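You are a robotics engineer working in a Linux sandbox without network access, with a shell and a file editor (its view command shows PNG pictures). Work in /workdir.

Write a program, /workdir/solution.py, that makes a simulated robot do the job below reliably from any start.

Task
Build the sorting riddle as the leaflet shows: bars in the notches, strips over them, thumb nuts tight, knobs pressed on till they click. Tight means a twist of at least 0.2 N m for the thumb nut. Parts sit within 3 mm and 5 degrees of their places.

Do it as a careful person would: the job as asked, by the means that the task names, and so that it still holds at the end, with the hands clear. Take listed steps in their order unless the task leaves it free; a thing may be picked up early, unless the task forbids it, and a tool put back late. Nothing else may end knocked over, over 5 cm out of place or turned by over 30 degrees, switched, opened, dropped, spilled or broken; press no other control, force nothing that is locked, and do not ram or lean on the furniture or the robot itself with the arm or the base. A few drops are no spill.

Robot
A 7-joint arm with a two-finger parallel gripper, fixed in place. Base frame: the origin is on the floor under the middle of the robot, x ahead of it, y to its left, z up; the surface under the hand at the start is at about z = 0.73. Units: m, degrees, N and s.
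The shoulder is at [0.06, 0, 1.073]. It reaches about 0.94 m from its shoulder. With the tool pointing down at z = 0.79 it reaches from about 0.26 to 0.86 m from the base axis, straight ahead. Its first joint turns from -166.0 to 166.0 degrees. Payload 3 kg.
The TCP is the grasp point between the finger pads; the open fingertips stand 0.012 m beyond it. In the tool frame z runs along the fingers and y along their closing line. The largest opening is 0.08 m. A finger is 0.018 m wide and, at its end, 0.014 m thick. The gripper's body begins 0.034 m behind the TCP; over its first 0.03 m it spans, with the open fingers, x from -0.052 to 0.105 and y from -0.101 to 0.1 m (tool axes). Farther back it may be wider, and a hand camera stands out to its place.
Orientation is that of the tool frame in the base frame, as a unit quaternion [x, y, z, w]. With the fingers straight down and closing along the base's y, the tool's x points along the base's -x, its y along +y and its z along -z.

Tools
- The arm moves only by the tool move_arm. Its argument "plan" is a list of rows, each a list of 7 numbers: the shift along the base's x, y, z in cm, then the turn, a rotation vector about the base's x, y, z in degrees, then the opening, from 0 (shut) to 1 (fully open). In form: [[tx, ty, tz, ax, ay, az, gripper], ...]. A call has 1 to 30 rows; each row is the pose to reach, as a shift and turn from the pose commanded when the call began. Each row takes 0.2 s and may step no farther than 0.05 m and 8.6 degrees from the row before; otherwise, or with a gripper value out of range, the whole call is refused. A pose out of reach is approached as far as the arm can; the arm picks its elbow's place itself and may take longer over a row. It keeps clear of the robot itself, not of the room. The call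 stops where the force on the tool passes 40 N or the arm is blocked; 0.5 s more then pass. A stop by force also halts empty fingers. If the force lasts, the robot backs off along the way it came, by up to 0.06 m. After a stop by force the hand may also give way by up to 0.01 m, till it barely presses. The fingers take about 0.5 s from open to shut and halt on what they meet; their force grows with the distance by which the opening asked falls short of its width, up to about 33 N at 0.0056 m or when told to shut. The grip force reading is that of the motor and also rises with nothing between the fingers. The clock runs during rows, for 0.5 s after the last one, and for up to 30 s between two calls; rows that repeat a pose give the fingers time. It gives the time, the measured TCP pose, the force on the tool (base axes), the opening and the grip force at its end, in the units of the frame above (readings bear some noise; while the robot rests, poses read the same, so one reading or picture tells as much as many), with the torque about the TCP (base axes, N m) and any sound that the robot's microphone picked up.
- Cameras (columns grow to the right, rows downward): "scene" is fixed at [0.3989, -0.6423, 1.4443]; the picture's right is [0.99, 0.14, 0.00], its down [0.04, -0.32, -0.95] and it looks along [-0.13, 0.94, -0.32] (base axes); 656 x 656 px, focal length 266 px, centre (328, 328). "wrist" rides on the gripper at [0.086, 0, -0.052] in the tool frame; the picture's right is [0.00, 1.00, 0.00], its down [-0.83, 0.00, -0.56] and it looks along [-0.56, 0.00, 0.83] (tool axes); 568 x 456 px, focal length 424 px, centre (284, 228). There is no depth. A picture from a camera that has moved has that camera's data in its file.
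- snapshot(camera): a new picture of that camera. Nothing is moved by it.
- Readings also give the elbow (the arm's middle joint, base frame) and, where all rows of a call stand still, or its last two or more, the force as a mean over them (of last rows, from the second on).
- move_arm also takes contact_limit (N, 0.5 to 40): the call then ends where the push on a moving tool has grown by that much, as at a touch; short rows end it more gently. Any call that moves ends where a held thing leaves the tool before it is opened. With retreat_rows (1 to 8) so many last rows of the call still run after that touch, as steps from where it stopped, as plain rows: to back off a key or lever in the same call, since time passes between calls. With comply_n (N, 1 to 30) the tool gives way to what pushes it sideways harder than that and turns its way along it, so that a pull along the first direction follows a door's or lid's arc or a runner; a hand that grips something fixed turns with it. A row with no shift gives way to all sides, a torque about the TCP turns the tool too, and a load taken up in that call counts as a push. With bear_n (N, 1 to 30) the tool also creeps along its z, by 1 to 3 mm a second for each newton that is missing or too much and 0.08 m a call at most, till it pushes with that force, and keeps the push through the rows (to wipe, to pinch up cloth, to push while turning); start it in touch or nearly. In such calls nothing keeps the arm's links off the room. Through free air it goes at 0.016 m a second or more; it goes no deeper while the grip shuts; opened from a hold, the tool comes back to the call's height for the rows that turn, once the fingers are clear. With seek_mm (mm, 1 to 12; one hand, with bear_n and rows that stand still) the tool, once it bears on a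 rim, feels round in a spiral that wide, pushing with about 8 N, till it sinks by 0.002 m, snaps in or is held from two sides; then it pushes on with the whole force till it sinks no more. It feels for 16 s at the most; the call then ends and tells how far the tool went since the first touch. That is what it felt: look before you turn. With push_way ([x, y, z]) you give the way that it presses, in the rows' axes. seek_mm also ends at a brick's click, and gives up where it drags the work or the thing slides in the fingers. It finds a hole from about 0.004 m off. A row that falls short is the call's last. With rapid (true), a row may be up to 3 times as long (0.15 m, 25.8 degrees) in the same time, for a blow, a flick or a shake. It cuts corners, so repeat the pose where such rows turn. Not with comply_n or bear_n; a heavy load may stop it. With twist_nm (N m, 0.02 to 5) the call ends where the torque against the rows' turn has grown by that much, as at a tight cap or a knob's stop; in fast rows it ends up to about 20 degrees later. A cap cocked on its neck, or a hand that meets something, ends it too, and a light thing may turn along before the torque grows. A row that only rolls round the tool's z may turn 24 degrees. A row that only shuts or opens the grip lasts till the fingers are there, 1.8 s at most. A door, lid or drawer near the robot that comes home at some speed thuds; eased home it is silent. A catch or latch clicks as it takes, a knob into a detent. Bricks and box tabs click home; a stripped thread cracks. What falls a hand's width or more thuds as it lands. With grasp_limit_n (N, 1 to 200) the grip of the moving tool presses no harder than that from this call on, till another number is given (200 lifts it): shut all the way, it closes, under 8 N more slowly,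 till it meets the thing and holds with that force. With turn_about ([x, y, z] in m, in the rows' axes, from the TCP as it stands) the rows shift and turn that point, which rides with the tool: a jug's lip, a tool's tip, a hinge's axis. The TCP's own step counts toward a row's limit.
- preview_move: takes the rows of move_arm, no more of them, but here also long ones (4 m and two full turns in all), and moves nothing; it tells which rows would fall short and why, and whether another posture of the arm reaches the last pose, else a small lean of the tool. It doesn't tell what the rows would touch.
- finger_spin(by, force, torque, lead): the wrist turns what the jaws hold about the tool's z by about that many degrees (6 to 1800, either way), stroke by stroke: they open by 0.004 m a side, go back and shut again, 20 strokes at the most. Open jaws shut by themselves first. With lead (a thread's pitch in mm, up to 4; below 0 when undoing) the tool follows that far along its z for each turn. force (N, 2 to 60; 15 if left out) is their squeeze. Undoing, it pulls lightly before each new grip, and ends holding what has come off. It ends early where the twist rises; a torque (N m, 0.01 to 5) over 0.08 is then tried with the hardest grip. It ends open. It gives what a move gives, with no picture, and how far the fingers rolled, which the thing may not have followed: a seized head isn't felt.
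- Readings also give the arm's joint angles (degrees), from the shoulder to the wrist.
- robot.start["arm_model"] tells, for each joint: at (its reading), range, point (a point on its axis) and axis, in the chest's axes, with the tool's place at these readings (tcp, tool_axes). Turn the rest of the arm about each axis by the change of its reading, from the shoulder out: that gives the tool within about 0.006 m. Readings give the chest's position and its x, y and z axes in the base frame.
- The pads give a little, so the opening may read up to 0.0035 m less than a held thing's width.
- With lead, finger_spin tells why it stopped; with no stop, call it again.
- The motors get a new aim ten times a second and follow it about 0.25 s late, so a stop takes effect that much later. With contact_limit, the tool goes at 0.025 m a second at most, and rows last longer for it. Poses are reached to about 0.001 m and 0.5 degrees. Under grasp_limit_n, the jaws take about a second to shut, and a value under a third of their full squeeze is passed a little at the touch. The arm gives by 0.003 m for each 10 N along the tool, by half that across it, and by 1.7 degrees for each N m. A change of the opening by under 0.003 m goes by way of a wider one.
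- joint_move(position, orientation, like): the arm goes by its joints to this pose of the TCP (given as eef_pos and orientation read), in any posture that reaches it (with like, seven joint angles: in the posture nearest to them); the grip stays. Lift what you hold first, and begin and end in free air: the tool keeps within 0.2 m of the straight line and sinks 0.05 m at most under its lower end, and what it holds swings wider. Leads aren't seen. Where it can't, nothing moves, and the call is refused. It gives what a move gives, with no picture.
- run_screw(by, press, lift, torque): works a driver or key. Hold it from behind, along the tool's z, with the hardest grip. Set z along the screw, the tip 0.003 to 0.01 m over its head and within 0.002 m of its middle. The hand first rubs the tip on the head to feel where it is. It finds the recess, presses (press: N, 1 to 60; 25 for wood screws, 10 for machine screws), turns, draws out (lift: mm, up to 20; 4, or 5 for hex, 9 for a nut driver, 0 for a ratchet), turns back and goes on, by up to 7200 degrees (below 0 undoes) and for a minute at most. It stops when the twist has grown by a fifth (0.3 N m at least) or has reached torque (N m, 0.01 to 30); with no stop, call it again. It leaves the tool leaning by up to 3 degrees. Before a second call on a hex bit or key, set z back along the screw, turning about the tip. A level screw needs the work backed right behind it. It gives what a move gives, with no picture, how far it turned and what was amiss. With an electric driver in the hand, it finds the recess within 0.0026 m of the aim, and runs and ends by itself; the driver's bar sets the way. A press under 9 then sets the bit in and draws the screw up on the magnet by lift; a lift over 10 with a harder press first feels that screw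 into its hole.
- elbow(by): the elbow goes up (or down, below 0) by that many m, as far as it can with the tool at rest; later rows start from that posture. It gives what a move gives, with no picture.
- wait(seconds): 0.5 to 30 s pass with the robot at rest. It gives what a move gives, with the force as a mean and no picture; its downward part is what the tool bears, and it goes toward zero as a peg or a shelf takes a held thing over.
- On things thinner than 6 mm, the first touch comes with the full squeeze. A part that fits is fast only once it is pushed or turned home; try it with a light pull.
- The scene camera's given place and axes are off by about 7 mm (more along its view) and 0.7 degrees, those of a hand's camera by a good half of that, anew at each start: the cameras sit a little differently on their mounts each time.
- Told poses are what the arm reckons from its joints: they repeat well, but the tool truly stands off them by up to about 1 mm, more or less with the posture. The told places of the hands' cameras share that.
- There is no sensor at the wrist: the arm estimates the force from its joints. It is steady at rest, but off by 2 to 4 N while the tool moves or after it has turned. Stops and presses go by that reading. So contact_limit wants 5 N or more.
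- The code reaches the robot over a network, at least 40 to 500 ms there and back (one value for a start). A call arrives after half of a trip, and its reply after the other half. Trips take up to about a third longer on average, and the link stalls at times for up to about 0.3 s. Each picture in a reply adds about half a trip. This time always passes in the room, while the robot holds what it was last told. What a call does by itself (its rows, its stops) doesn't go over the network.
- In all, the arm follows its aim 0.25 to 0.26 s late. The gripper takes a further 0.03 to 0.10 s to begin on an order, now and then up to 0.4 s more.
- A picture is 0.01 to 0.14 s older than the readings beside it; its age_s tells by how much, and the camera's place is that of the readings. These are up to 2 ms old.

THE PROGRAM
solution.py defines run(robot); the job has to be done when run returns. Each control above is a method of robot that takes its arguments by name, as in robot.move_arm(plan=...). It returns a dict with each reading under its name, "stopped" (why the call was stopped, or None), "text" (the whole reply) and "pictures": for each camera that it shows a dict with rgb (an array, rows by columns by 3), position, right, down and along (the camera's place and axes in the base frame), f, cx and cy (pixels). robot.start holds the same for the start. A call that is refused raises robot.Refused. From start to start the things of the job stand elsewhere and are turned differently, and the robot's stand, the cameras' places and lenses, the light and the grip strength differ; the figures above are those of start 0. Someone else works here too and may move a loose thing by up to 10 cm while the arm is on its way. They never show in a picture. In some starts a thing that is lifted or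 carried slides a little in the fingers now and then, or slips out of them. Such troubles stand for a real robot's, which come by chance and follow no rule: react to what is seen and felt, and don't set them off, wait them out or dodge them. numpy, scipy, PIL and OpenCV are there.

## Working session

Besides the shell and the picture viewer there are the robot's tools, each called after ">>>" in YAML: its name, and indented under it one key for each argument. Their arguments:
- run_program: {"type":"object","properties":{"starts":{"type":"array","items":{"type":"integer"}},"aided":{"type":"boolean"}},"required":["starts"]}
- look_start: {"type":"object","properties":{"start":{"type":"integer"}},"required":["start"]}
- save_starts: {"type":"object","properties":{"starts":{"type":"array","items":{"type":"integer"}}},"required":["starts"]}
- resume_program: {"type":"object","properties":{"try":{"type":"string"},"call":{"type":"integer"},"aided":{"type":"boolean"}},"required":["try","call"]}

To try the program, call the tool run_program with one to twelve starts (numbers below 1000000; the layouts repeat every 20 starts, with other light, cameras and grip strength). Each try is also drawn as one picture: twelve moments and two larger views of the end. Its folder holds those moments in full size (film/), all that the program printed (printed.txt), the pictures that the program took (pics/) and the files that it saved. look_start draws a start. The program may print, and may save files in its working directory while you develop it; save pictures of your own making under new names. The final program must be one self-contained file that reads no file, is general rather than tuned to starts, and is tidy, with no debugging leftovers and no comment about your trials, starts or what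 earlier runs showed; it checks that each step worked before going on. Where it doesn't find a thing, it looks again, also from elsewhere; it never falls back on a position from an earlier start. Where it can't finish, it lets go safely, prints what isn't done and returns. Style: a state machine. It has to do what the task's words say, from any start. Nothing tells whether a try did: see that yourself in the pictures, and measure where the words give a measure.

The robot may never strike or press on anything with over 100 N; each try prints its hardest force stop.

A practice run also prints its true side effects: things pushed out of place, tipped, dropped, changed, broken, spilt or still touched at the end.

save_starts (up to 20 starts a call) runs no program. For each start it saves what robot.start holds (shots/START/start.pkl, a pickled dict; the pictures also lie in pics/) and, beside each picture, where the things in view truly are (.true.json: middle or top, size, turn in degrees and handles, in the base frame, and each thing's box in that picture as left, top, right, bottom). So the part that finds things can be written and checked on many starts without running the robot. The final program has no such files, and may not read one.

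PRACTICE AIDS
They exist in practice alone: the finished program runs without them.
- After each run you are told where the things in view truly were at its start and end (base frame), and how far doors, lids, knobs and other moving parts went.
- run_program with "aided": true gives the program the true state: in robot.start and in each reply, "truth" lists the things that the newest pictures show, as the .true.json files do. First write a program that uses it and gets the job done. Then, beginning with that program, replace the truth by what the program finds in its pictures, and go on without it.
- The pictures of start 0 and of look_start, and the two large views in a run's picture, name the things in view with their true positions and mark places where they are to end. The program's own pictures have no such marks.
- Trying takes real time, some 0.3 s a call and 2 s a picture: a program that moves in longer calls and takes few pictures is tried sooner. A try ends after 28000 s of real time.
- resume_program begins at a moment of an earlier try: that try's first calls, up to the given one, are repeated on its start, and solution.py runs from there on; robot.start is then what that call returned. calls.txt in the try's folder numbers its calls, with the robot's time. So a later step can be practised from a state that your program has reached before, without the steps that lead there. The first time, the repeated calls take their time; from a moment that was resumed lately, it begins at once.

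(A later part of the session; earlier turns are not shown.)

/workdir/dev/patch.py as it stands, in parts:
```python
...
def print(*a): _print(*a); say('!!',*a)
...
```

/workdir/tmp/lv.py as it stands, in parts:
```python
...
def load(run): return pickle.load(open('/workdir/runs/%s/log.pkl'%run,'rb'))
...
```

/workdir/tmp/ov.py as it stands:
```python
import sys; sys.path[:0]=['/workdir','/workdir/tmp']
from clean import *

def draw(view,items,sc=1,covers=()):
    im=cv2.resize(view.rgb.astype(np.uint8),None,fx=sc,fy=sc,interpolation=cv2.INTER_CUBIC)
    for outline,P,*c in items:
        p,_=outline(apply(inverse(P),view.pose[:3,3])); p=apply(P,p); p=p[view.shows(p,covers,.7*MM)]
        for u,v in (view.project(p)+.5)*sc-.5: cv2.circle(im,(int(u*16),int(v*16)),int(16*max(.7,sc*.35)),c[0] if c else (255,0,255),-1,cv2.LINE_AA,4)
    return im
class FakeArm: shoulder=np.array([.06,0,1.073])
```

```bash
cd /workdir && cat src/60_eyes.py src/70_bench.py dev/patch.py; cat tmp/tr.py tmp/js.py tmp/lv.py tmp/ed.py
```

```text
# ---------------------------------------------------------------- seeing

LEVEL_GRID = np.mgrid[-3:3:31j, -3:3:31j, 0:1].reshape(3, -1).T


def measure(views, kind, guess, spread, covers=()):
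    """A part's pose from a guess that is off by about spread, and the share of its outline that fits."""
    if kind.long:
        reach = max(2.5 * spread[1] * MM * view.focal / distance(view.pose, guess) for view in views) + 2
        guess, _ = refine(views, kind.outline, guess, spread, (reach, reach / 2 + 1), covers)
        offsets = np.linspace(-4, 4, 161)[:, None] * [spread[0], 0, 0]
    else:
        offsets = LEVEL_GRID * spread[:3]
    guess = scan(views, kind.outline, guess, offsets * MM, covers)
    return refine(views, kind.outline, guess, spread, (3, 2) if kind.long else (5, 3, 2), covers)


class Eyes:
    """Takes pictures with the hand camera and finds things in them."""

    def __init__(self, arm):
        self.arm = arm
        self.mount = NOMINAL_MOUNT
        self.table_colour = None

    def look(self):
        self.arm.rest()
        picture = self.arm.robot.snapshot(camera="wrist")["pictures"]["wrist"]
        return View(picture, self.arm.tcp, self.mount, self.arm.gap)

    def learn_table_colour(self, views):
        pixels = np.vstack([view.rgb[::4, ::4].reshape(-1, 3) for view in views]) + 2
        green = (pixels[:, 1] > 1.04 * pixels[:, 0]) & (pixels[:, 1] > 1.02 * pixels[:, 2])
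        self.table_colour = np.median(pixels[green] if green.any() else pixels, axis=0)

    def mask(self, view, colour):
        red, green, blue = np.log((cv2.blur(view.rgb, (2, 2)) + 2) / self.table_colour).transpose(2, 0, 1)
        return COLOURS[colour](red - green, blue - green, green).astype(np.float32)

    def colour_share(self, views, kind, where, covers=()):
        """How much of a part at a pose shows in its colour, of all that should show of it."""
        points = apply(where, skin(0.65 * kind.solid if not kind.long else kind.solid * [1, 0.5, 0.5], 4 * MM))
        samples = []
        for view in views:
            columns, rows = view.project(points[view.shows(points, covers, 3 * MM)]).round().astype(int).T
            samples += list(self.mask(view, kind.pattern.colour)[rows, columns])
        return np.mean(samples) if samples else 0.0

    def evidence(self, views, colour, points, covers=()):
        """For a grid of points on one level: 1 where the colour shows, -1 where not, 0 where unseen."""
        total = seen_by = 0
        for view in views:
            coarse = np.mgrid[0:view.size[1]:6, 0:view.size[0]:6][::-1].transpose(1, 2, 0) + 2.5
            open_sight = view.shows(view.on_level(coarse.reshape(-1, 2), points[0, 0, 2]), covers, 3 * MM)
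            open_sight = cv2.resize(open_sight.reshape(coarse.shape[:2]).astype(np.float32), view.size.tolist())
            layers = np.dstack([(2 * self.mask(view, colour) - 1) * open_sight, open_sight])
            layers = cv2.remap(layers, view.project(points).astype(np.float32), None, cv2.INTER_LINEAR)
            total, seen_by = total + layers[..., 0], seen_by + layers[..., 1]
        return total / np.maximum(seen_by, 1)

    def sightings(self, views, pattern, height, covers=(), count=1, least=0.3):
        """Poses on a level plane at which the pictures match a pattern, best first."""
        corners = np.vstack([view.on_level(np.array(SIGNS).clip(0) * view.size, height) for view in views])
        corners = (corners - self.arm.shoulder)[:, :2].clip(-1.1, 1.1) + self.arm.shoulder[:2]
        (x0, y0), (x1, y1) = corners.min(0), corners.max(0)
        y, x = np.mgrid[y0:y1:pattern.cell, x0:x1:pattern.cell]
        points = np.dstack([x, y, np.full_like(x, height)])
        field = self.evidence(views, pattern.colour, points, covers)
        scores, yaws = np.full(x.shape, -1.0), np.zeros(x.shape)
        for yaw in pattern.yaws:
            score = cv2.filter2D(field, -1, pattern.stencil(yaw), borderType=cv2.BORDER_CONSTANT)
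            yaws[score > scores] = yaw
            scores = np.maximum(scores, score)
        found = []
        while len(found) < count and scores.max() > least:
            peak = np.unravel_index(scores.argmax(), scores.shape)
            found.append(shift(*points[peak]) @ turn(z=yaws[peak]))
            local = apply(inverse(found[-1]), points)
            scores[pattern.covers(pattern.surround, local[..., 0], local[..., 1])] = -1
        return found

    def calibrate(self, views, frame):
        """Fits the camera's mount and the frame's pose together. Returns that pose and the fit's share."""
        middle = shift(z=FRAME_TOP)
        marks = [(view, view.project(seen[:3, 3])) for view in views
                 for seen in self.sightings([view], FRAME_PATTERN, (frame @ middle)[2, 3], least=0.45)]
        spread = np.array([4, 4, 4, 0.5, 0.5, 0.5, 10, 10, 0.4, 0, 0, 2])

        def place(x, view):
            return inverse(view.tool @ self.mount @ nudge(x[:6])) @ frame @ nudge(x[6:])

        def misses(x):
            return np.concatenate([x, *[(view.pixels((place(x * spread, view) @ middle)[:3, 3]) - pixel) / 3
                                        for view, pixel in marks]])

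        x = least_squares(misses, np.zeros(12), loss="soft_l1").x * spread
        for outline, reaches in ((None, ()), (frame_rim, (12, 8, 5)), (frame_outline, (3, 2))):
            if outline:
                x, share = fit(views, outline, place, spread, reaches)
            self.mount, frame = self.mount @ nudge(x[:6]), frame @ nudge(x[6:])
            for view in views:
                view.mount = self.mount
        return frame, share


# ---------------------------------------------------------------- planning

class Bench:
    """What is known of the things on the table."""

    def __init__(self):
        self.frame = self.leaflet = self.rest = None
        self.level = TABLE_Z
        self.parts = []

    def loose(self, kind):
        return [part for part in self.parts if part.kind is kind and part.seat is None]

    def follow_frame(self):
        for part in self.parts:
            if part.seat:
                part.pose = raised(self.frame @ part.seat.place, part.rise)

    def fixtures(self):
        things = ((self.frame, FRAME_SOLID), (self.leaflet, LEAFLET_SOLID), (self.rest, REST_SOLID))
        return [thing for thing in things if thing[0] is not None]

    def solids(self, but=None):
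        return self.fixtures() + [(part.pose, part.kind.solid) for part in self.parts if part is not but]

    def clearance(self, points, but=None, enough=0.02):
        """How near points come to any thing but one part."""
        return min([enough] + [gap_to(apply(inverse(where), points), solid, enough)
                               for where, solid in self.solids(but)])


class Grip(NamedTuple):
    """A way to take a part: the part's pose is first turned round in itself, then the tool goes to hold."""
    part: Part
    around: np.ndarray
    hold: np.ndarray
    jaws: float

    @property
    def tool(self):
        return self.part.pose @ self.around @ self.hold


def ways_to_hold(kind):
    """Cost, turn of the part in itself and the tool's pose on it, cheapest first."""
    ways = []
    if kind.long:
        # Off the middle, so that the camera sees the part's near end.
        rolls = (0, 7, -7, 13, -13, 19, -19) if kind is BAR else (0,)
        for flip, offset, roll, pitch in itertools.product(
                (0, 180), (66, 57, 48, 39, 30, 24, 18, 12, 6), rolls, (0, 10, -10, -20)):
            ways.append(((66 - offset) / 7 + abs(roll) / 3 + abs(pitch), turn(z=flip) @ turn(x=roll),
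                         shift(offset * MM - kind.size[0] / 2) @ turn(y=pitch) @ DOWN @ shift(z=-kind.depth)))
    else:
        for spin, lean, high in itertools.product(range(0, 360, 15), (0, 10, 20, 28, 34, 40, 45, -10, -20, -28), (0, 5)):
            ways.append((12 * bool(lean or high) + abs(lean) / 5 + high, turn(z=spin),
                         shift(z=kind.depth + (high - 5) * MM) @ turn(y=lean) @ DOWN @ shift(z=-5 * MM)))
    return sorted(ways, key=lambda way: way[0])


class Planner:
    """Chooses grips, poses and paths that are in reach and keep clear of things."""

    BEST_SPIN = 120.0

    def __init__(self, arm, bench):
        self.arm, self.bench = arm, bench
        self.failed_poses = []

    def strain(self, tool, jaws, part):
        """The cost of having the tool at a pose; infinite if it is out of reach or touches something."""
        if not self.arm.reaches(tool):
            return np.inf
        body = self.arm.body(tool, jaws)
        clearance = self.bench.clearance(body, part)
        if clearance < 0.8 * MM or body[:, 2].min() < self.bench.level:
            return np.inf
        failures = sum(distance(tool, pose_) < 6 * MM and np.linalg.norm(difference(tool, pose_)[1]) < 25
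                       for pose_ in self.failed_poses)
        return (max(self.arm.stretch(tool) - self.arm.EASY_STRETCH, 0) / (1.5 * MM)
                + max(3.5 * MM - clearance, 0) / (0.2 * MM) + max(10 * MM - clearance, 0) / (4 * MM)
                + abs(self.arm.spin(tool) - self.BEST_SPIN) / 100 + 8 * failures)

    def grip(self, parts):
        """The best grip on any of some parts, or None."""
        best, least = None, np.inf
        for cost, around, hold in ways_to_hold(parts[0].kind):
            for part, (spare, extra) in itertools.product(parts, ((12 * MM, 0), (7 * MM, 2), (4 * MM, 7))):
                price = cost + extra + np.linalg.norm(part.pose[:3, 3] - self.arm.shoulder)
                if price >= least:
                    continue
                grip = Grip(part, around, hold, part.kind.size[1] + spare)
                tips = apply(grip.tool, skin(finger_boxes(grip.jaws), 1.0))[:, 2].min()
                lifted = raised(grip.tool, max(self.bench.level + 1.3 * MM - tips, 0))
                price += self.strain(lifted, grip.jaws, part)
                if price < least:
                    best, least = grip._replace(hold=inverse(part.pose @ around) @ lifted), price
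        return best

    def clearing_grip(self, parts):
        """A grip on a loose part that has to be set aside before one of some parts can be taken, or None."""
        stock = self.bench.parts
        pairs = [(part, other) for part in parts for other in stock
                 if other is not part and other.seat is None and distance(part.pose, other.pose) < 0.25]
        for part, other in sorted(pairs, key=lambda pair: distance(pair[0].pose, pair[1].pose)):
            self.bench.parts = [thing for thing in stock if thing is not other]
            freed = self.grip([part])
            self.bench.parts = stock
            if freed and (grip := self.grip([other])):
                return grip
        return None

    def turn_at_seat(self, seat, part, held):
        """The best of the turns in which a held part fits its seat, or None."""
        def cost(around):
            tool = raised(self.bench.frame @ seat.place @ around @ inverse(held), 0.6 * seat.kind.hover)
            return self.strain(tool, part.kind.size[1] + 12 * MM, part)

        best = min((turn(z=angle) for angle in range(0, 360, 180 if seat.kind.long else 15)), key=cost)
        return best if np.isfinite(cost(best)) else None

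    def free_places(self, part):
        """Poses within easy reach for a part to be set down in: the near and roomy ones first."""
        kind, places = part.kind, []
        footprint = skin(kind.solid, 0.02)
        for spot in part.pose[:2, 3] + np.mgrid[-13:14, -13:14].reshape(2, -1).T * 0.03:
            reach = spot - self.arm.shoulder[:2]
            if 0.4 < np.linalg.norm(reach) < 0.72:
                yaw = heading(part.pose[:, 0]) + heading(reach) - self.arm.polar(part.pose)[0]
                place = shift(*spot, self.bench.level + kind.size[2] / 2) @ turn(z=yaw)
                room = self.bench.clearance(apply(place, footprint), part, enough=0.13)
                if room > 0.03:
                    places.append((distance(place, part.pose) - 4 * room, place))
        return [place for _, place in sorted(places, key=lambda entry: entry[0])]

    def route(self, target, part=None, held=None):
        """The lowest clear path to a pose: up, round the shoulder and down. None if there is none."""
        start, jaws = self.arm.aim, max(self.arm.gap, self.arm.opening)
        load = np.empty((0, 3)) if held is None else apply(held, skin(part.kind.solid, 6 * MM))

        def clear(tool):
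            points = np.vstack([self.arm.body(tool, jaws), apply(tool, load)])
            return (self.arm.stretch(tool) < self.arm.FULL_STRETCH and points[:, 2].min() > self.bench.level + 0.011
                    and self.bench.clearance(points, None if held is None else part) > 0.011)

        for rise, inward in itertools.product((0, 0.012, 0.025, 0.04, 0.06, 0.08, 0.11, 0.15, 0.2), (0, 0.06, 0.14)):
            height = max(start[2, 3], target[2, 3]) + rise
            up, over = raised(start, height - start[2, 3]), raised(target, height - target[2, 3])
            if all(clear(tool) for tool in [up, *self.arm.arc(up, over, inward, step=0.015)]):
                return (self.arm.line(start, up, 0.025) + self.arm.arc(up, over, inward)
                        + self.arm.line(over, target, 0.025))
        return None

    def viewpoint(self, point, spin, mount, away):
        """A pose of the tool that the arm can get to, from which the camera looks at a point, or None."""
        for aside, lean in itertools.product((0, -30, 30, -60, -120), (10, 0, 20, -12, 30)):
            tool = turn(z=heading(point - self.arm.shoulder) + spin + aside) @ turn(y=lean) @ DOWN
            tool = pose(point, (tool @ mount)[:3, :3]) @ shift(z=-away) @ inverse(mount)
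            if self.arm.reaches(tool) and self.bench.clearance(self.arm.body(tool, MAX_GAP)) > 0.015 and self.route(tool):
                return tool
        return None

    def stroke_range(self, tool, jaws, part):
        """How far the tool may roll back and on from a pose, in whole rows of a stroke."""
        def room(step):
            rows, spin = 0, self.arm.spin(tool)
            while -85 < spin - step * (rows + 1) < 180 and self.bench.clearance(
                    self.arm.body(tool @ turn(z=step * (rows + 1)), jaws), part) > 6 * MM:
                rows += 1
            return rows

        return room(-STROKE_ROW), room(STROKE_ROW)




# ======== dev instrumentation (not in the final file)
import pickle, time, sys, traceback
np.set_printoptions(precision=1,suppress=True,linewidth=170)
LOG=[]; J=[None]; T0=time.time(); OUT=[]
def say(*a):
    j=J[0]; OUT.append('%5.0f '%(j.arm.reply['clock'] if j else 0)+' '.join(str(x) for x in a))
_print=print
def print(*a): _print(*a); say('!!',*a)
_look=Eyes.look
def look(self):
    v=_look(self); j=J[0]; b=j.bench
    LOG.append(dict(state=STATE[0],seat=j.seat and j.seat.name,jpg=cv2.imencode('.png',v.rgb.astype(np.uint8))[1],f=v.focal,tcp=v.tool,gap=v.gap,mount=v.mount,frame=b.frame,leaflet=b.leaflet,rest=b.rest,held=j.held,
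        parts=[(p.kind.name,p.pose.copy(),p.seat and p.seat.name,p is j.part) for p in b.parts],table=self.table_colour,clock=self.arm.reply['clock'],joints=self.arm.reply['joint angles']))
    v.index=len(LOG)-1
    return v
Eyes.look=look
_measure=measure
def measure(views,kind,guess,spread,covers=()):
    P,sh=_measure(views,kind,guess,spread,covers); d=inverse(guess)@P; SH.append(sh)
    if STATE[0] not in('take_stock',): say('   fit',kind.name,'v%d'%views[-1].index,'n%d'%len(views),d[:3,3]*1000,rotation_vector(d),'%.2f'%sh)
    return P,sh
_gf=Job.gauge_frame
def gf(self,views):
    F=self.bench.frame; _gf(self,views); d=inverse(F)@self.bench.frame; say('   frame',d[:3,3]*1000,rotation_vector(d)[2].round(2))
Job.gauge_frame=gf
SH=[]; TQ=[]
_read=Arm.read
def read(self,reply):
    _read(self,reply)
    if STATE[0]=='tighten': TQ.append('%.1f:%.2f'%(self.gap*1000,reply['wrist_torque'][2]))
    h=[l for l in reply.get('text','').split('\n') if l.startswith('heard')]
    if J[0] and (reply.get('stopped') or h): say('   stop',(reply.get('stopped') or '').replace('stopped in row','r').replace('the force on the tool changed by as much as was aske','touch|').split('|')[0][:90],h,self.tcp[:3,3]*1000,'F',self.force,'gap',self.gap)
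Arm.read=read
_lower=Job.lower
def lower(self,h):
    r=_lower(self,h); say('   lowered to %.1f'%(r*1000),'F',self.arm.force); return r
Job.lower=lower
STATE=['']
STOP_AT=None
def wrap(name):
    f=getattr(Job,name)
    def g(self,*a):
        STATE[0]=name
        if name!='choose': say(name,self.seat.name if self.seat else '','t%.0f'%(time.time()-T0))
        if name==STOP_AT: return None
        r=f(self,*a)
        if name=='pick' and self.held is not None: say('   held',self.held[:3,3]*1000,rotation_vector(DOWN@self.held),'gap',self.arm.gap,self.arm.reply['grip_force'],'polar',self.arm.polar(self.arm.tcp)[[0,3,4,5]],'stretch %.3f'%self.arm.stretch(self.arm.tcp))
        if name=='tighten': say('   twist',len(TQ),*TQ[-13:]); TQ.clear()
        if name=='calibrate': d=inverse(NOMINAL_MOUNT)@self.eyes.mount; say('   mount',d[:3,3]*1000,rotation_vector(d),'frame',self.bench.frame[:3,3]*1000,heading(self.bench.frame[:,0]))
        if name=='take_stock':
            for p in self.bench.parts: say('   part',p.kind.name,p.pose[:3,3]*1000)
        return r
    setattr(Job,name,g)
for n in 'survey calibrate take_stock choose pick park carry line_up lay_bar lay_strip start_nut tighten press_knob check_seat feel_top inspect nudge_bar recover search'.split(): wrap(n)
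def run(robot):
    j=Job(robot); J[0]=j
    try: j.run()
    except Exception: print(traceback.format_exc())
    finally:
        pickle.dump(LOG,open('log.pkl','wb')); open('trace.txt','w').write('\n'.join(OUT)+'\n'); _print('real %.0f s'%(time.time()-T0))
import sys,re,glob
# compact summary of traces: only what is unusual
for d in sorted(glob.glob('/workdir/runs/'+sys.argv[1]+'*')):
    L=open(d+'/trace.txt').read().split('\n'); print('==',d.split('/')[-1]); state=''; low=[]; tw=[]
    for l in L:
        w=l.split()
        if len(w)<2: continue
        if not l[6]==' ' and w[1]!='!!': state=' '.join(w[1:-1]); 
        if w[1] in('park','nudge_bar','search'): print(l[:110])
        elif w[1]=='!!': print(l[:170])
        elif w[1]=='lowered': low.append(state.split()[1][0]+w[3])
        elif w[1]=='stop' and ('limit' in l or 'blocked' in l or 'left' in l or ('heard' in l and 'press_knob' not in state)): print(l[:200],'<',state)
        elif w[1]=='twist':
            t=[float(x.split(':')[1]) for x in w[3:]]; tw.append('%s:%.2f'%(w[2],max(t)-t[-1]))
        elif w[1]=='held' : g=l.split('gap')[1].split()[1]
        elif w[1]=='fit' and state.split()[0] in('pick','check_seat','inspect') and float(w[-1])<.7: print(l[:110],'<',state)
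    print('   grip',g,'low',*low,'\n   twist',*tw)
from lv import *
np.set_printoptions(precision=1,suppress=True)
class R:
    class Refused(Exception): pass
def job_at(run,i):
    L=load(run); e=L[i]
    r=R(); r.start=pickle.load(open('/workdir/shots/%d/start.pkl'%(int(run.split('start')[1])%20),'rb'))
    j=Job(r); b=j.bench; b.frame=e['frame']; b.leaflet=e['leaflet']; b.rest=e['rest']; b.level=.73
    seats={s.name:s for s in j.seats}
    b.parts=[Part(K[k],P,seats.get(s)) for k,P,s,_ in e['parts']]
    j.eyes.mount=e['mount']; j.eyes.table_colour=e['table']; j.arm.aim=j.arm.tcp=e['tcp']; j.arm.gap=e['gap']; j.arm.opening=e['gap']
    n=[i for i,e in enumerate(L) if e['state']=='pick'][0]
    j.table_views=[view(x) for x in L[:n]]
    for v in j.table_views: v.mount=L[n]['mount']
    return j,L
# usage: lv.py out run:idx[,idx..] ... [cols=..] [sc=..] [ov=1]
import sys,pickle; sys.path[:0]=['/workdir','/workdir/tmp']
from ov import *
import clean as S
K={k.name:k for k in (BAR,STRIP,NUT,KNOB)}
def load(run): return pickle.load(open('/workdir/runs/%s/log.pkl'%run,'rb'))
def view(e):
    rgb=cv2.imdecode(e['jpg'],1)
    return View(dict(rgb=rgb,f=e['f'],cx=284,cy=228),e['tcp'],e['mount'],e['gap'])
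if __name__=='__main__':
    o=dict(cols=3,sc=1,ov=0,crop=0); ims=[]
    for a in sys.argv[2:]:
        if '=' in a: k,v=a.split('='); o[k]=eval(v)
    for a in sys.argv[2:]:
        if '=' in a: continue
        run,idx=a.split(':'); L=load(run)
        for i in eval('['+idx+']'):
            e=L[i]; v=view(e); items=[]
            if o['ov']:
                n=L[min(i+1,len(L)-1)] if o['ov']==2 else e
                if n['frame'] is not None: items.append((frame_outline,n['frame'],(0,255,255)))
                items+=[(K[k].outline,P) for k,P,_,_ in n['parts']]
            im=draw(v,items,o['sc'])
            if o['crop']: c=[int(x*o['sc']) for x in o['crop']]; im=np.ascontiguousarray(im[c[1]:c[3],c[0]:c[2]])
            cv2.putText(im,'%s v%d %s'%(run,i,e['state']),(3,14),0,0.45,(255,255,0),1); ims.append(im)
    while len(ims)%o['cols']: ims.append(ims[0]*0)
    cv2.imwrite(sys.argv[1],np.vstack([np.hstack(ims[i:i+o['cols']]) for i in range(0,len(ims),o['cols'])])[...,::-1])
def sub(path, old, new, count=1):
    path='/workdir/'+path
    s=open(path).read()
    assert s.count(old)>=1, (path, old)
    assert count!=1 or s.count(old)==1, (path, old, s.count(old))
    open(path,'w').write(s.replace(old,new))
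def between(path, start, end, new):
    path='/workdir/'+path
    s=open(path).read()
    assert s.count(start)==1,(start,s.count(start))
    a=s.index(start); b=s.index(end,a+len(start))
    open(path,'w').write(s[:a]+new+s[b:])
```

```bash
cd /workdir && ls runs | tail -12; ls runs/027_start14 runs/027_start18 | head -30; grep -n -B6 -A22 "left the tool" runs/027_start14/trace.txt | cut -c1-190 | head -120
```

```text
023_start9
024_start11
025_start11
026_start0
027_start13
027_start14
027_start15
027_start17
027_start18
027_start19
027_start7
027_start8
runs/027_start14:
calls.txt
film
film.png
log.pkl
pics
printed.txt
solution.py
trace.txt

runs/027_start18:
calls.txt
film
film.png
log.pkl
pics
printed.txt
solution.py
trace.txt
301-  408 feel_top clamp strip 2 t357
302-  413    stop r 7: touch [] [592.5 352.2 788.1] F [-1.8 -2.4  2.3] gap 0.0
303-  414 pick thumb nut 1 t365
304-  420    fit thumb nut v40 n1 [-0.1 -0.9  0.1] [ 0.1  0.  -0. ] 0.95
305-  424    held [-0.2  0.   7.6] [0.1 0.1 0.2] gap 0.0271 45.3 polar [35.7  0.2 -0.  99.1] stretch 0.379
306-  424 carry thumb nut 1 t371
307:  426    stop r 7: the held thing left the tool; the commanded pose is now the measured one [] [416.5 335.3 811.2] F [-0.9  3.6 -2.6] gap 0.0
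308-  426 !! thumb nut 1: the part is not in the fingers
309-  426 recover thumb nut 1 t372
310-  430 search thumb nut 1 t374
311-  440    fit thumb nut v42 n2 [ 0.5 -0.  -0.4] [ 0. -0.  0.] 0.88
312-  440    fit thumb nut v42 n2 [1.6 5.5 0.1] [ 0. -0.  0.] 0.34
313-  440    fit thumb nut v42 n2 [6. 6. 0.] [0. 0. 0.] 0.00
314-  440    fit thumb nut v42 n2 [ 6.5  2.3 -0.1] [0. 0. 0.] 0.22
315-  440 pick thumb nut 1 t379
316-  446 !! thumb nut 1: the arm did not get there (out of reach)
317-  446 recover thumb nut 1 t381
318-  448 search thumb nut 1 t382
319-  458    fit thumb nut v44 n2 [-0.2 -1.7 -0.2] [ 0. -0.  0.] 0.89
320-  458    fit thumb nut v44 n2 [3.2 0.  0. ] [0. 0. 0.] 0.00
321-  458    fit thumb nut v44 n2 [6. 6. 0.] [0. 0. 0.] 0.00
322-  458 pick thumb nut 1 t387
323-  465    fit thumb nut v45 n1 [ 0.  -0.7 -0.1] [0.1 0.  0. ] 0.96
324-  470    held [-3.6  0.   8. ] [ 0.1 -0.   0.5] gap 0.0264 45.0 polar [35.1 -0.  -0.2 99.3] stretch 0.382
325-  470 carry thumb nut 1 t392
326-  473 line_up thumb nut 1 t395
327-  474    fit thumb nut v46 n1 [-0.1  0.3 -0.1] [ 0.  -0.1 -0. ] 0.92
328-  474    frame [-0.5  0.4 -0.3] -0.03
329-  478    fit thumb nut v47 n1 [ 0.1  0.  -0.1] [ 0.  -0.1  0. ] 0.92
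--
341-  576 feel_top thumb nut 1 t584
342-  585    stop r 7: touch [] [391.2 434.2 803.2] F [-1.3  2.4 -0.9] gap 0.0
343-  586 pick thumb nut 2 t590
344-  593    fit thumb nut v50 n1 [-0.5 -0.9 -0.2] [0. 0. 0.] 0.89
345-  598    held [-0.1  0.   7.4] [-0.1 -0.2 -0.3] gap 0.0254 45.1 polar [  7.   -0.3   0.  113.3] stretch 0.670
346-  598 carry thumb nut 2 t595
347:  601    stop r 12: the held thing left the tool; the commanded pose is now the measured one [] [724.4 304.1 810.7] F [-0.6  2.3  0.4] gap 0.0
348-  601 !! thumb nut 2: the part is not in the fingers
349-  601 recover thumb nut 2 t597
350-  605 search thumb nut 2 t599
351-  608 !! thumb nut 2: the arm did not get there (out of reach)
352-  608 recover thumb nut 2 t600
353-  610 search thumb nut 2 t601
354-  612 !! thumb nut 2: the arm did not get there (out of reach)
355-  612 recover thumb nut 2 t602
356-  614 search thumb nut 2 t602
357-  616 !! thumb nut 2: the arm did not get there (out of reach)
358-  618 !! Gave up: the arm did not get there (out of reach). Not done: thumb nut 2, thumb nut 3, thumb nut 4, knob 1, knob 2.
```

```bash
cd /workdir && tail -60 runs/027_start18/trace.txt | cut -c1-170; grep " part " runs/027_start18/trace.txt
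```

```text
  853    fit thumb nut v74 n7 [-4.3  0.8  0.3] [0. 0. 0.] 0.69
  853    fit thumb nut v74 n7 [-3.8  4.6  0.2] [0. 0. 0.] 0.41
  853    fit thumb nut v74 n7 [-2.  -0.8 -0.1] [-0.  0.  0.] 0.60
  853    fit thumb nut v74 n7 [-7.2  0.2  0.2] [-0. -0.  0.] 0.65
  853    fit thumb nut v74 n7 [ 3.8  4.5 -0.1] [-0. -0.  0.] 0.52
  853    fit thumb nut v74 n7 [-2.6  2.9  0.3] [ 0. -0.  0.] 0.44
  853    fit thumb nut v74 n7 [ 3.2  4.7 -0.2] [-0. -0.  0.] 0.39
  853    fit thumb nut v74 n7 [-9.6  1.7 -0.2] [-0. -0.  0.] 0.42
  853    fit thumb nut v74 n7 [-5.3 -7.2 -0.1] [0. 0. 0.] 0.61
  853    fit thumb nut v74 n7 [ 2.2 -1.1  0.5] [ 0. -0.  0.] 0.47
  853 pick thumb nut 4 t887
  872    fit thumb nut v75 n1 [-1.6  0.1  0.4] [ 0. -0.  0.] 0.39
  872 !! thumb nut 4: the part is not where it was
  872 recover thumb nut 4 t894
  874 search thumb nut 4 t895
  884    fit thumb nut v77 n2 [-1.6 -5.6 -0.3] [-0. -0.  0.] 0.49
  884    fit thumb nut v77 n2 [-9.1 -0.2  0.5] [ 0. -0.  0.] 0.41
  884    fit thumb nut v77 n2 [-1.1  0.9 -0.2] [-0.  0.  0.] 0.62
  884    fit thumb nut v77 n2 [-4.  -1.3  0.3] [-0. -0.  0.] 0.81
  884    fit thumb nut v77 n2 [-4.8  3.9  0.5] [-0.  0.  0.] 0.34
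  884    fit thumb nut v77 n2 [-4.5  3.3 -0. ] [-0. -0.  0.] 0.35
  884    fit thumb nut v77 n2 [-5.   0.1 -0.1] [-0.  0.  0.] 0.47
  884    fit thumb nut v77 n2 [2.5 0.5 0.6] [ 0. -0.  0.] 0.28
  884    fit thumb nut v77 n2 [-3.3  0.   0.9] [-0.  0.  0.] 0.34
  884    fit thumb nut v77 n2 [ 3.6  6.1 -0.1] [0. 0. 0.] 0.34
  884    fit thumb nut v77 n2 [0.9 5.4 0.3] [0. 0. 0.] 0.40
  884    fit thumb nut v77 n2 [-4.8  5.4 -0.4] [-0.  0.  0.] 0.38
  884    fit thumb nut v77 n2 [-4.5 -7.9 -0.1] [-0.  0.  0.] 0.54
  884    fit thumb nut v77 n2 [-4.6  1.7 -0.5] [-0. -0.  0.] 0.29
  884    fit thumb nut v77 n2 [-6.2 -1.5  0.3] [ 0. -0.  0.] 0.51
  884    fit thumb nut v77 n2 [-4.4  3.9  0.2] [0. 0. 0.] 0.43
  884    fit thumb nut v77 n2 [ 4.9 -2.5 -0.1] [ 0. -0.  0.] 0.47
  884    fit thumb nut v77 n2 [ 2.8 -7.8  0.2] [-0.  0.  0.] 0.51
  884    fit thumb nut v77 n2 [-6.1  6.6  0.1] [ 0.1 -0.   0. ] 0.31
  916    fit thumb nut v84 n7 [ 2.  -2.  -0.1] [0. 0. 0.] 0.59
  916    fit thumb nut v84 n7 [ 3.6 -0.8  0. ] [0. 0. 0.] 0.00
  916    fit thumb nut v84 n7 [-5.1  0.4  0.3] [ 0. -0.  0.] 0.49
  916    fit thumb nut v84 n7 [-0.  -7.3 -0.1] [ 0. -0.  0.] 0.29
  916    fit thumb nut v84 n7 [3.2 2.8 0. ] [0. 0. 0.] 0.00
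  916    fit thumb nut v84 n7 [ 0.3 -5.9  0. ] [-0. -0.  0.] 0.65
  916    fit thumb nut v84 n7 [0.8 6.  0. ] [0. 0. 0.] 0.00
  916    fit thumb nut v84 n7 [-4.   1.6  0. ] [0. 0. 0.] 0.00
  916    fit thumb nut v84 n7 [-6.9  1.5 -0. ] [-0. -0.  0.] 0.49
  916    fit thumb nut v84 n7 [3.2 2.  0. ] [0. 0. 0.] 0.12
  916    fit thumb nut v84 n7 [ 1.3 -0.  -0. ] [ 0. -0.  0.] 0.17
  916    fit thumb nut v84 n7 [-4.  -0.9  0.1] [-0. -0.  0.] 0.63
  916    fit thumb nut v84 n7 [-5.4  0.6  0. ] [-0. -0.  0.] 0.65
  916    fit thumb nut v84 n7 [ 2.6 -1.1 -0.1] [-0.  0.  0.] 0.60
  916    fit thumb nut v84 n7 [-1.9  4.4  0.2] [ 0. -0.  0.] 0.44
  916    fit thumb nut v84 n7 [ 1.2  4.8 -0.2] [-0. -0.  0.] 0.45
  916    fit thumb nut v84 n7 [-6.1  3.7  0.2] [-0.  0.  0.] 0.60
  916    fit thumb nut v84 n7 [3.4 0.  0.3] [ 0. -0.  0.] 0.50
  916    fit thumb nut v84 n7 [ 2.3  3.1 -0.3] [-0.  0.  0.] 0.48
  916    fit thumb nut v84 n7 [-5.8 -3.8  0.1] [-0.  0.  0.] 0.50
  916    fit thumb nut v84 n7 [-5.6  1.2  0.1] [-0.  0.  0.] 0.52
  916    fit thumb nut v84 n7 [ 1.4 -2.8  0.3] [ 0. -0.  0.] 0.29
  916 pick thumb nut 4 t920
  935    fit thumb nut v85 n1 [-0.4 -0.5 -0.1] [ 0.  0. -0.] 0.43
  935 !! thumb nut 4: the part is not where it was
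  938 !! Gave up: the part is not where it was. Not done: thumb nut 4, knob 1, knob 2.
   54    part bar [479.9 269.  753.1]
   54    part bar [608.  226.8 752.6]
   54    part bar [448.5 279.2 753.2]
   54    part bar [577.  237.  752.9]
   54    part bar [640.2 216.1 752.8]
   54    part bar [511.4 258.6 752.5]
   54    part bar [543.5 248.  752.5]
   54    part clamp strip [ 569.  -413.   734.2]
   54    part clamp strip [ 657.6 -222.5  734.6]
   54    part thumb nut [466.7  21.3 736.9]
   54    part thumb nut [ 531.8 -198.7  736.9]
   54    part thumb nut [ 374.  -338.3  737.1]
   54    part knob [ 659.3 -353.4  746.5]
   54    part knob [ 482.5 -133.7  746.2]
  745 !! thumb nut 4: the part is not where it was
  808 !! thumb nut 4: the part is not where it was
  872 !! thumb nut 4: the part is not where it was
  935 !! thumb nut 4: the part is not where it was
  938 !! Gave up: the part is not where it was. Not done: thumb nut 4, knob 1, knob 2.
```

```bash
cd /workdir/tmp && python3 lv.py o.png 027_start18:0,1,2,3,55,75 cols=3 sc=0.8 ov=1; grep -n "left the tool" -B2 -A16 ../runs/027_start14/calls.txt | cut -c1-260 | head -60
```

```text
(no output)
```

View /workdir/tmp/o.png

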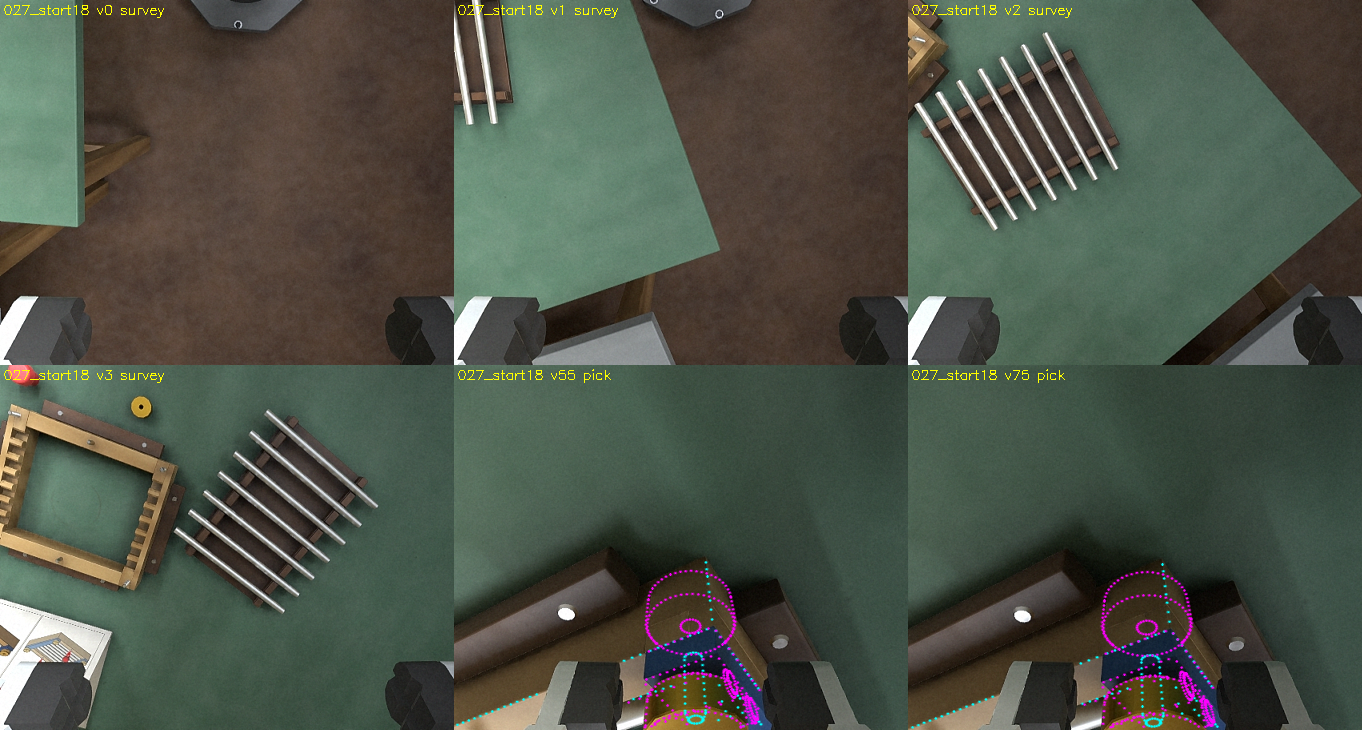

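```bash
cd /workdir && head -5 runs/027_start14/calls.txt | cut -c1-300; grep -n " 42[4-9]\.\| 43[0-9]\.\| 44[0-7]\." runs/027_start14/calls.txt | cut -c1-260; cat runs/027_start14/printed.txt
```

```text
1 4.9 s move_arm
2 6.2 s wait
3 6.6 s snapshot
4 9.4 s move_arm
5 10.7 s wait
250:250 424.2 s move_arm
251:251 426.5 s move_arm
252:252 427.6 s move_arm
253:253 428.8 s move_arm
254:254 430.0 s move_arm
255:255 432.7 s move_arm
256:256 434.1 s wait
257:257 434.5 s snapshot
258:258 438.4 s move_arm
259:259 439.7 s wait
260:260 440.0 s snapshot
261:261 445.7 s move_arm
262:262 446.7 s move_arm
thumb nut 1: the part is not in the fingers
thumb nut 1: the arm did not get there (out of reach)
thumb nut 2: the part is not in the fingers
thumb nut 2: the arm did not get there (out of reach)
thumb nut 2: the arm did not get there (out of reach)
thumb nut 2: the arm did not get there (out of reach)
Gave up: the arm did not get there (out of reach). Not done: thumb nut 2, thumb nut 3, thumb nut 4, knob 1, knob 2.
real 604 s
```

```bash
cd /workdir && python3 - <<'E'
import json,glob,numpy as np,pickle
np.set_printoptions(precision=2,suppress=True,linewidth=150)
for s in range(20):
    f=sorted(glob.glob('shots/%d/pics/*scene*.true.json'%s))
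    T=json.load(open(f[0]))
    if s==0: print(type(T), T[:3] if isinstance(T,list) else list(T.items())[:3])
E
```

```text
<class 'dict'> [('time_s', 0.0), ('things', [{'name': 'aluminium bar', 'centre': [0.214, 0.517, 0.753], 'size': [0.01, 0.01, 0.206], 'yaw': 45.0, 'tilt': 90, 'foot_top_z': [0.748, 0.758], 'box': [324, 371, 331, 393]}, {'name': 'aluminium bar', 'centre': [0.247, 0.527, 0.753], 'size': [0.01, 0.01, 0.206], 'yaw': 45.0, 'tilt': 90, 'foot_top_z': [0.748, 0.758], 'box': [330, 370, 338, 393]}, {'name': 'aluminium bar', 'centre': [0.279, 0.536, 0.753], 'size': [0.01, 0.01, 0.206], 'yaw': 45.0, 'tilt': 90, 'foot_top_z': [0.748, 0.758], 'box': [337, 370, 345, 392]}, {'name': 'aluminium bar', 'centre': [0.312, 0.545, 0.753], 'size': [0.01, 0.01, 0.206], 'yaw': 45.0, 'tilt': 90, 'foot_top_z': [0.748, 0.758], 'box': [343, 370, 352, 392]}, {'name': 'aluminium bar', 'centre': [0.345, 0.555, 0.753], 'size': [0.01, 0.01, 0.206], 'yaw': 45.0, 'tilt': 90, 'foot_top_z': [0.748, 0.758], 'box': [349, 369, 359, 391]}, {'name': 'aluminium bar', 'centre': [0.377, 0.564, 0.753], 'size': [0.01, 0.01, 0.206], 'yaw': 45.0, 'tilt': 90, 'foot_top_z': [0.748, 0.758], 'box': [355, 369, 366, 391]}, {'name': 'aluminium bar', 'centre': [0.41, 0.573, 0.753], 'size': [0.01, 0.01, 0.206], 'yaw': 45.0, 'tilt': 90, 'foot_top_z': [0.748, 0.758], 'box': [361, 369, 373, 390]}, {'name': 'clamp strip', 'centre': [0.797, 0.008, 0.735], 'size': [0.19, 0.024, 0.01], 'yaw': 125.0, 'tilt': 0, 'foot_top_z': [0.73, 0.74], 'box': [465, 464, 534, 521]}, {'name': 'clamp strip', 'centre': [0.533, 0.135, 0.735], 'size': [0.19, 0.024, 0.01], 'yaw': 48.0, 'tilt': 0, 'foot_top_z': [0.73, 0.74], 'box': [379, 433, 418, 464]}, {'name': 'thumb nut', 'centre': [0.772, 0.248, 0.737], 'size': [0.026, 0.026, 0.015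], 'yaw': -27.0, 'tilt': 0, 'foot_top_z': [0.73, 0.745], 'box': [457, 428, 466, 435]}, {'name': 'thumb nut', 'centre': [0.855, 0.142, 0.737], 'size': [0.026, 0.026, 0.015], 'yaw': 79.0, 'tilt': 0, 'foot_top_z': [0.73, 0.745], 'box': [493, 451, 503, 460]}, {'name': 'thumb nut', 'centre': [0.884, 0.186, 0.737], 'size': [0.026, 0.026, 0.015], 'yaw': 155.0, 'tilt': 0, 'foot_top_z': [0.73, 0.745], 'box': [496, 443, 506, 451]}, {'name': 'thumb nut', 'centre': [0.559, 0.041, 0.737], 'size': [0.026, 0.026, 0.015], 'yaw': -70.0, 'tilt': 0, 'foot_top_z': [0.73, 0.745], 'box': [406, 464, 416, 473]}, {'name': 'red knob', 'centre': [0.691, 0.21, 0.747], 'size': [0.028, 0.028, 0.034], 'yaw': -76.0, 'tilt': 0, 'foot_top_z': [0.73, 0.764], 'box': [438, 429, 446, 440]}, {'name': 'red knob', 'centre': [0.74, 0.319, 0.747], 'size': [0.028, 0.028, 0.034], 'yaw': -119.0, 'tilt': 0, 'foot_top_z': [0.73, 0.764], 'box': [444, 412, 452, 422]}, {'name': 'bar rest', 'centre': [0.312, 0.545, 0.741], 'size': [0.15, 0.244, 0.022], 'yaw': -74.0, 'tilt': 0, 'foot_top_z': [0.73, 0.752], 'box': [322, 372, 375, 393]}])]
```

```bash
cd /workdir && for s in 13 7 19; do echo == $s; grep "held" runs/027_start$s/trace.txt | head -1 | grep -o "gap [0-9. ]*"; grep twist runs/027_start$s/trace.txt | cut -c1-200; done; echo; grep twist runs/023_start9/trace.txt | cut -c1-200; grep -h "limit\|blocked" runs/023_start[78]/trace.txt | cut -c1-220 | head; python3 - <<'E'
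import json,glob,numpy as np,pickle
np.set_printoptions(precision=2,suppress=True,linewidth=150)
for s in range(20):
    T=json.load(open(sorted(glob.glob('shots/%d/pics/*scene*.true.json'%s))[0]))['things']
    st=pickle.load(open('shots/%d/start.pkl'%s,'rb'))
    P=np.array([t['centre'][:2] for t in T if any(k in t['name'] for k in('bar','strip','nut','knob'))])-[.06,0]
    r=np.hypot(*P.T); az=np.degrees(np.arctan2(P[:,1],P[:,0])); e=np.array(st['eef_pos'])-[.06,0,0]
    print(s,len(P),'r %.2f %.2f az %.0f %.0f'%(r.min(),r.max(),az.min(),az.max()),'start r %.2f az %.0f z %.2f'%(np.hypot(*e[:2]),np.degrees(np.arctan2(e[1],e[0])),e[2]))
E
```

```text
== 13
gap 0.0084 40.0 
  519    twist 22 25.4:0.34 25.4:0.33 26.9:0.41 26.6:0.14 25.4:0.30 26.6:0.30 27.4:0.15 27.4:0.14 26.4:0.14 25.7:0.55 26.9:0.44 33.8:0.26 33.8:0.34
  638    twist 22 25.4:0.36 25.4:0.35 26.9:0.52 26.9:0.30 25.7:0.22 26.4:0.55 27.1:0.62 27.4:0.31 26.6:0.19 25.4:0.41 26.6:0.51 33.6:0.29 33.6:0.38
  759    twist 22 25.4:0.33 25.4:0.26 26.9:0.39 26.6:0.20 25.4:0.15 26.6:0.42 27.4:0.33 27.4:0.26 26.4:0.31 25.9:0.51 26.9:0.44 33.8:0.27 33.8:0.29
  878    twist 22 25.4:0.22 25.4:0.31 27.4:0.13 26.2:0.13 27.1:0.27 27.4:0.21 26.9:-0.02 25.7:-0.11 26.4:0.31 27.4:0.18 27.4:0.11 34.3:0.05 34.3:0.29
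== 7
gap 0.0089 26.5 
  446    twist 30 27.4:-0.15 27.4:-0.23 25.7:0.02 27.4:-0.30 27.1:-0.22 25.7:-0.32 26.4:0.08 27.4:0.16 27.4:-0.21 26.7:-0.10 25.7:0.09 33.7:-0.15 33.7:-0.24
  547    twist 22 25.7:-0.29 25.7:-0.34 27.1:-0.24 27.1:-0.20 25.7:-0.28 26.4:0.13 27.4:0.02 27.4:-0.31 26.7:-0.05 25.7:-0.14 27.1:-0.02 33.7:-0.23 33.7:-0.40
  659    twist 30 27.4:0.10 27.4:-0.02 25.7:-0.22 27.4:-0.03 27.1:-0.02 25.7:-0.04 26.4:0.31 27.1:0.20 27.4:0.06 26.7:-0.11 25.4:0.09 33.7:0.01 33.7:-0.14
  790    twist 22 25.4:-0.13 25.4:-0.27 26.7:-0.25 27.1:-0.14 25.7:-0.26 26.1:0.02 27.1:-0.04 27.4:-0.11 26.7:-0.20 25.7:-0.04 26.7:0.23 33.7:-0.11 33.7:-0.23
== 19
gap 0.0087 35.7 
  434    twist 22 25.5:0.33 25.5:0.10 27.3:0.05 25.5:-0.03 26.4:0.43 27.3:0.30 27.3:0.21 26.7:0.06 25.5:0.38 26.7:0.50 27.3:0.31 34.2:0.12 34.2:0.10
  544    twist 22 25.5:0.25 25.5:0.10 26.4:0.32 27.3:0.15 26.4:-0.05 25.8:0.28 27.0:0.40 27.3:0.34 27.0:0.31 25.8:0.11 26.1:0.54 34.2:0.17 34.2:0.40
  651    twist 22 27.3:0.19 27.3:0.22 26.4:0.09 27.3:0.10 27.5:0.34 27.0:0.22 25.5:0.18 26.4:0.68 27.3:0.50 27.3:0.30 26.7:0.18 33.6:0.27 33.6:0.22
  776    twist 22 27.0:0.29 26.7:0.39 27.0:0.34 27.0:0.34 27.3:0.34 27.0:0.23 26.1:0.10 26.1:0.40 27.0:0.52 27.3:0.37 27.0:0.24 33.9:0.39 33.9:0.29

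  469    twist 22 25.4:-0.08 25.4:-0.01 27.3:0.10 25.7:0.27 26.9:0.24 27.7:0.21 26.9:-0.01 25.7:-0.11 26.1:0.31 27.3:0.12 27.3:0.12 34.3:-0.01 34.3:-0.03
  587    twist 30 26.1:-0.19 25.4:0.06 27.3:-0.17 25.7:-0.01 26.9:0.22 27.7:0.15 26.9:-0.03 25.7:-0.20 26.1:0.17 27.3:0.13 27.3:-0.02 34.3:-0.11 34.3:-0.09
  700    twist 30 25.7:-0.11 25.4:0.12 27.7:-0.08 25.4:0.02 26.9:0.24 27.3:0.06 27.3:0.05 26.1:-0.08 26.1:0.39 26.9:0.14 27.7:-0.13 34.3:-0.16 34.3:-0.04
  882    twist 22 25.4:0.16 25.4:0.10 25.7:-0.07 27.3:0.21 26.9:0.08 25.7:0.04 26.1:0.42 27.3:0.23 27.7:0.27 26.9:0.09 25.7:0.05 33.5:0.04 33.5:0.06
0 16 r 0.49 0.84 az 1 73 start r 0.52 az 57 z 1.04
1 15 r 0.35 0.81 az -51 22 start r 0.42 az 2 z 0.99
2 16 r 0.47 0.89 az -3 65 start r 0.37 az 76 z 1.06
3 16 r 0.44 0.80 az 13 74 start r 0.37 az 71 z 1.07
4 15 r 0.47 0.82 az 24 77 start r 0.39 az 78 z 1.08
5 15 r 0.43 0.85 az 21 84 start r 0.51 az 82 z 1.00
6 16 r 0.50 0.87 az 17 80 start r 0.49 az 81 z 1.04
7 15 r 0.46 0.88 az 6 73 start r 0.43 az 13 z 1.03
8 16 r 0.50 0.85 az -2 57 start r 0.53 az 60 z 1.08
9 15 r 0.42 0.80 az 5 73 start r 0.49 az 21 z 1.00
10 15 r 0.40 0.81 az 14 89 start r 0.50 az 24 z 1.03
11 16 r 0.39 0.88 az 12 77 start r 0.52 az 78 z 0.99
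12 16 r 0.45 0.78 az 13 77 start r 0.44 az 72 z 1.00
13 15 r 0.37 0.80 az -23 48 start r 0.44 az -26 z 1.03
14 16 r 0.45 0.80 az 2 77 start r 0.47 az 68 z 1.01
15 15 r 0.39 0.82 az 1 67 start r 0.47 az 9 z 1.03
16 16 r 0.45 0.83 az 20 87 start r 0.47 az 84 z 1.02
17 15 r 0.35 0.77 az -49 29 start r 0.38 az -39 z 1.06
18 16 r 0.33 0.70 az -47 36 start r 0.44 az 43 z 1.00
19 15 r 0.48 0.81 az 3 70 start r 0.40 az 11 z 1.06
```

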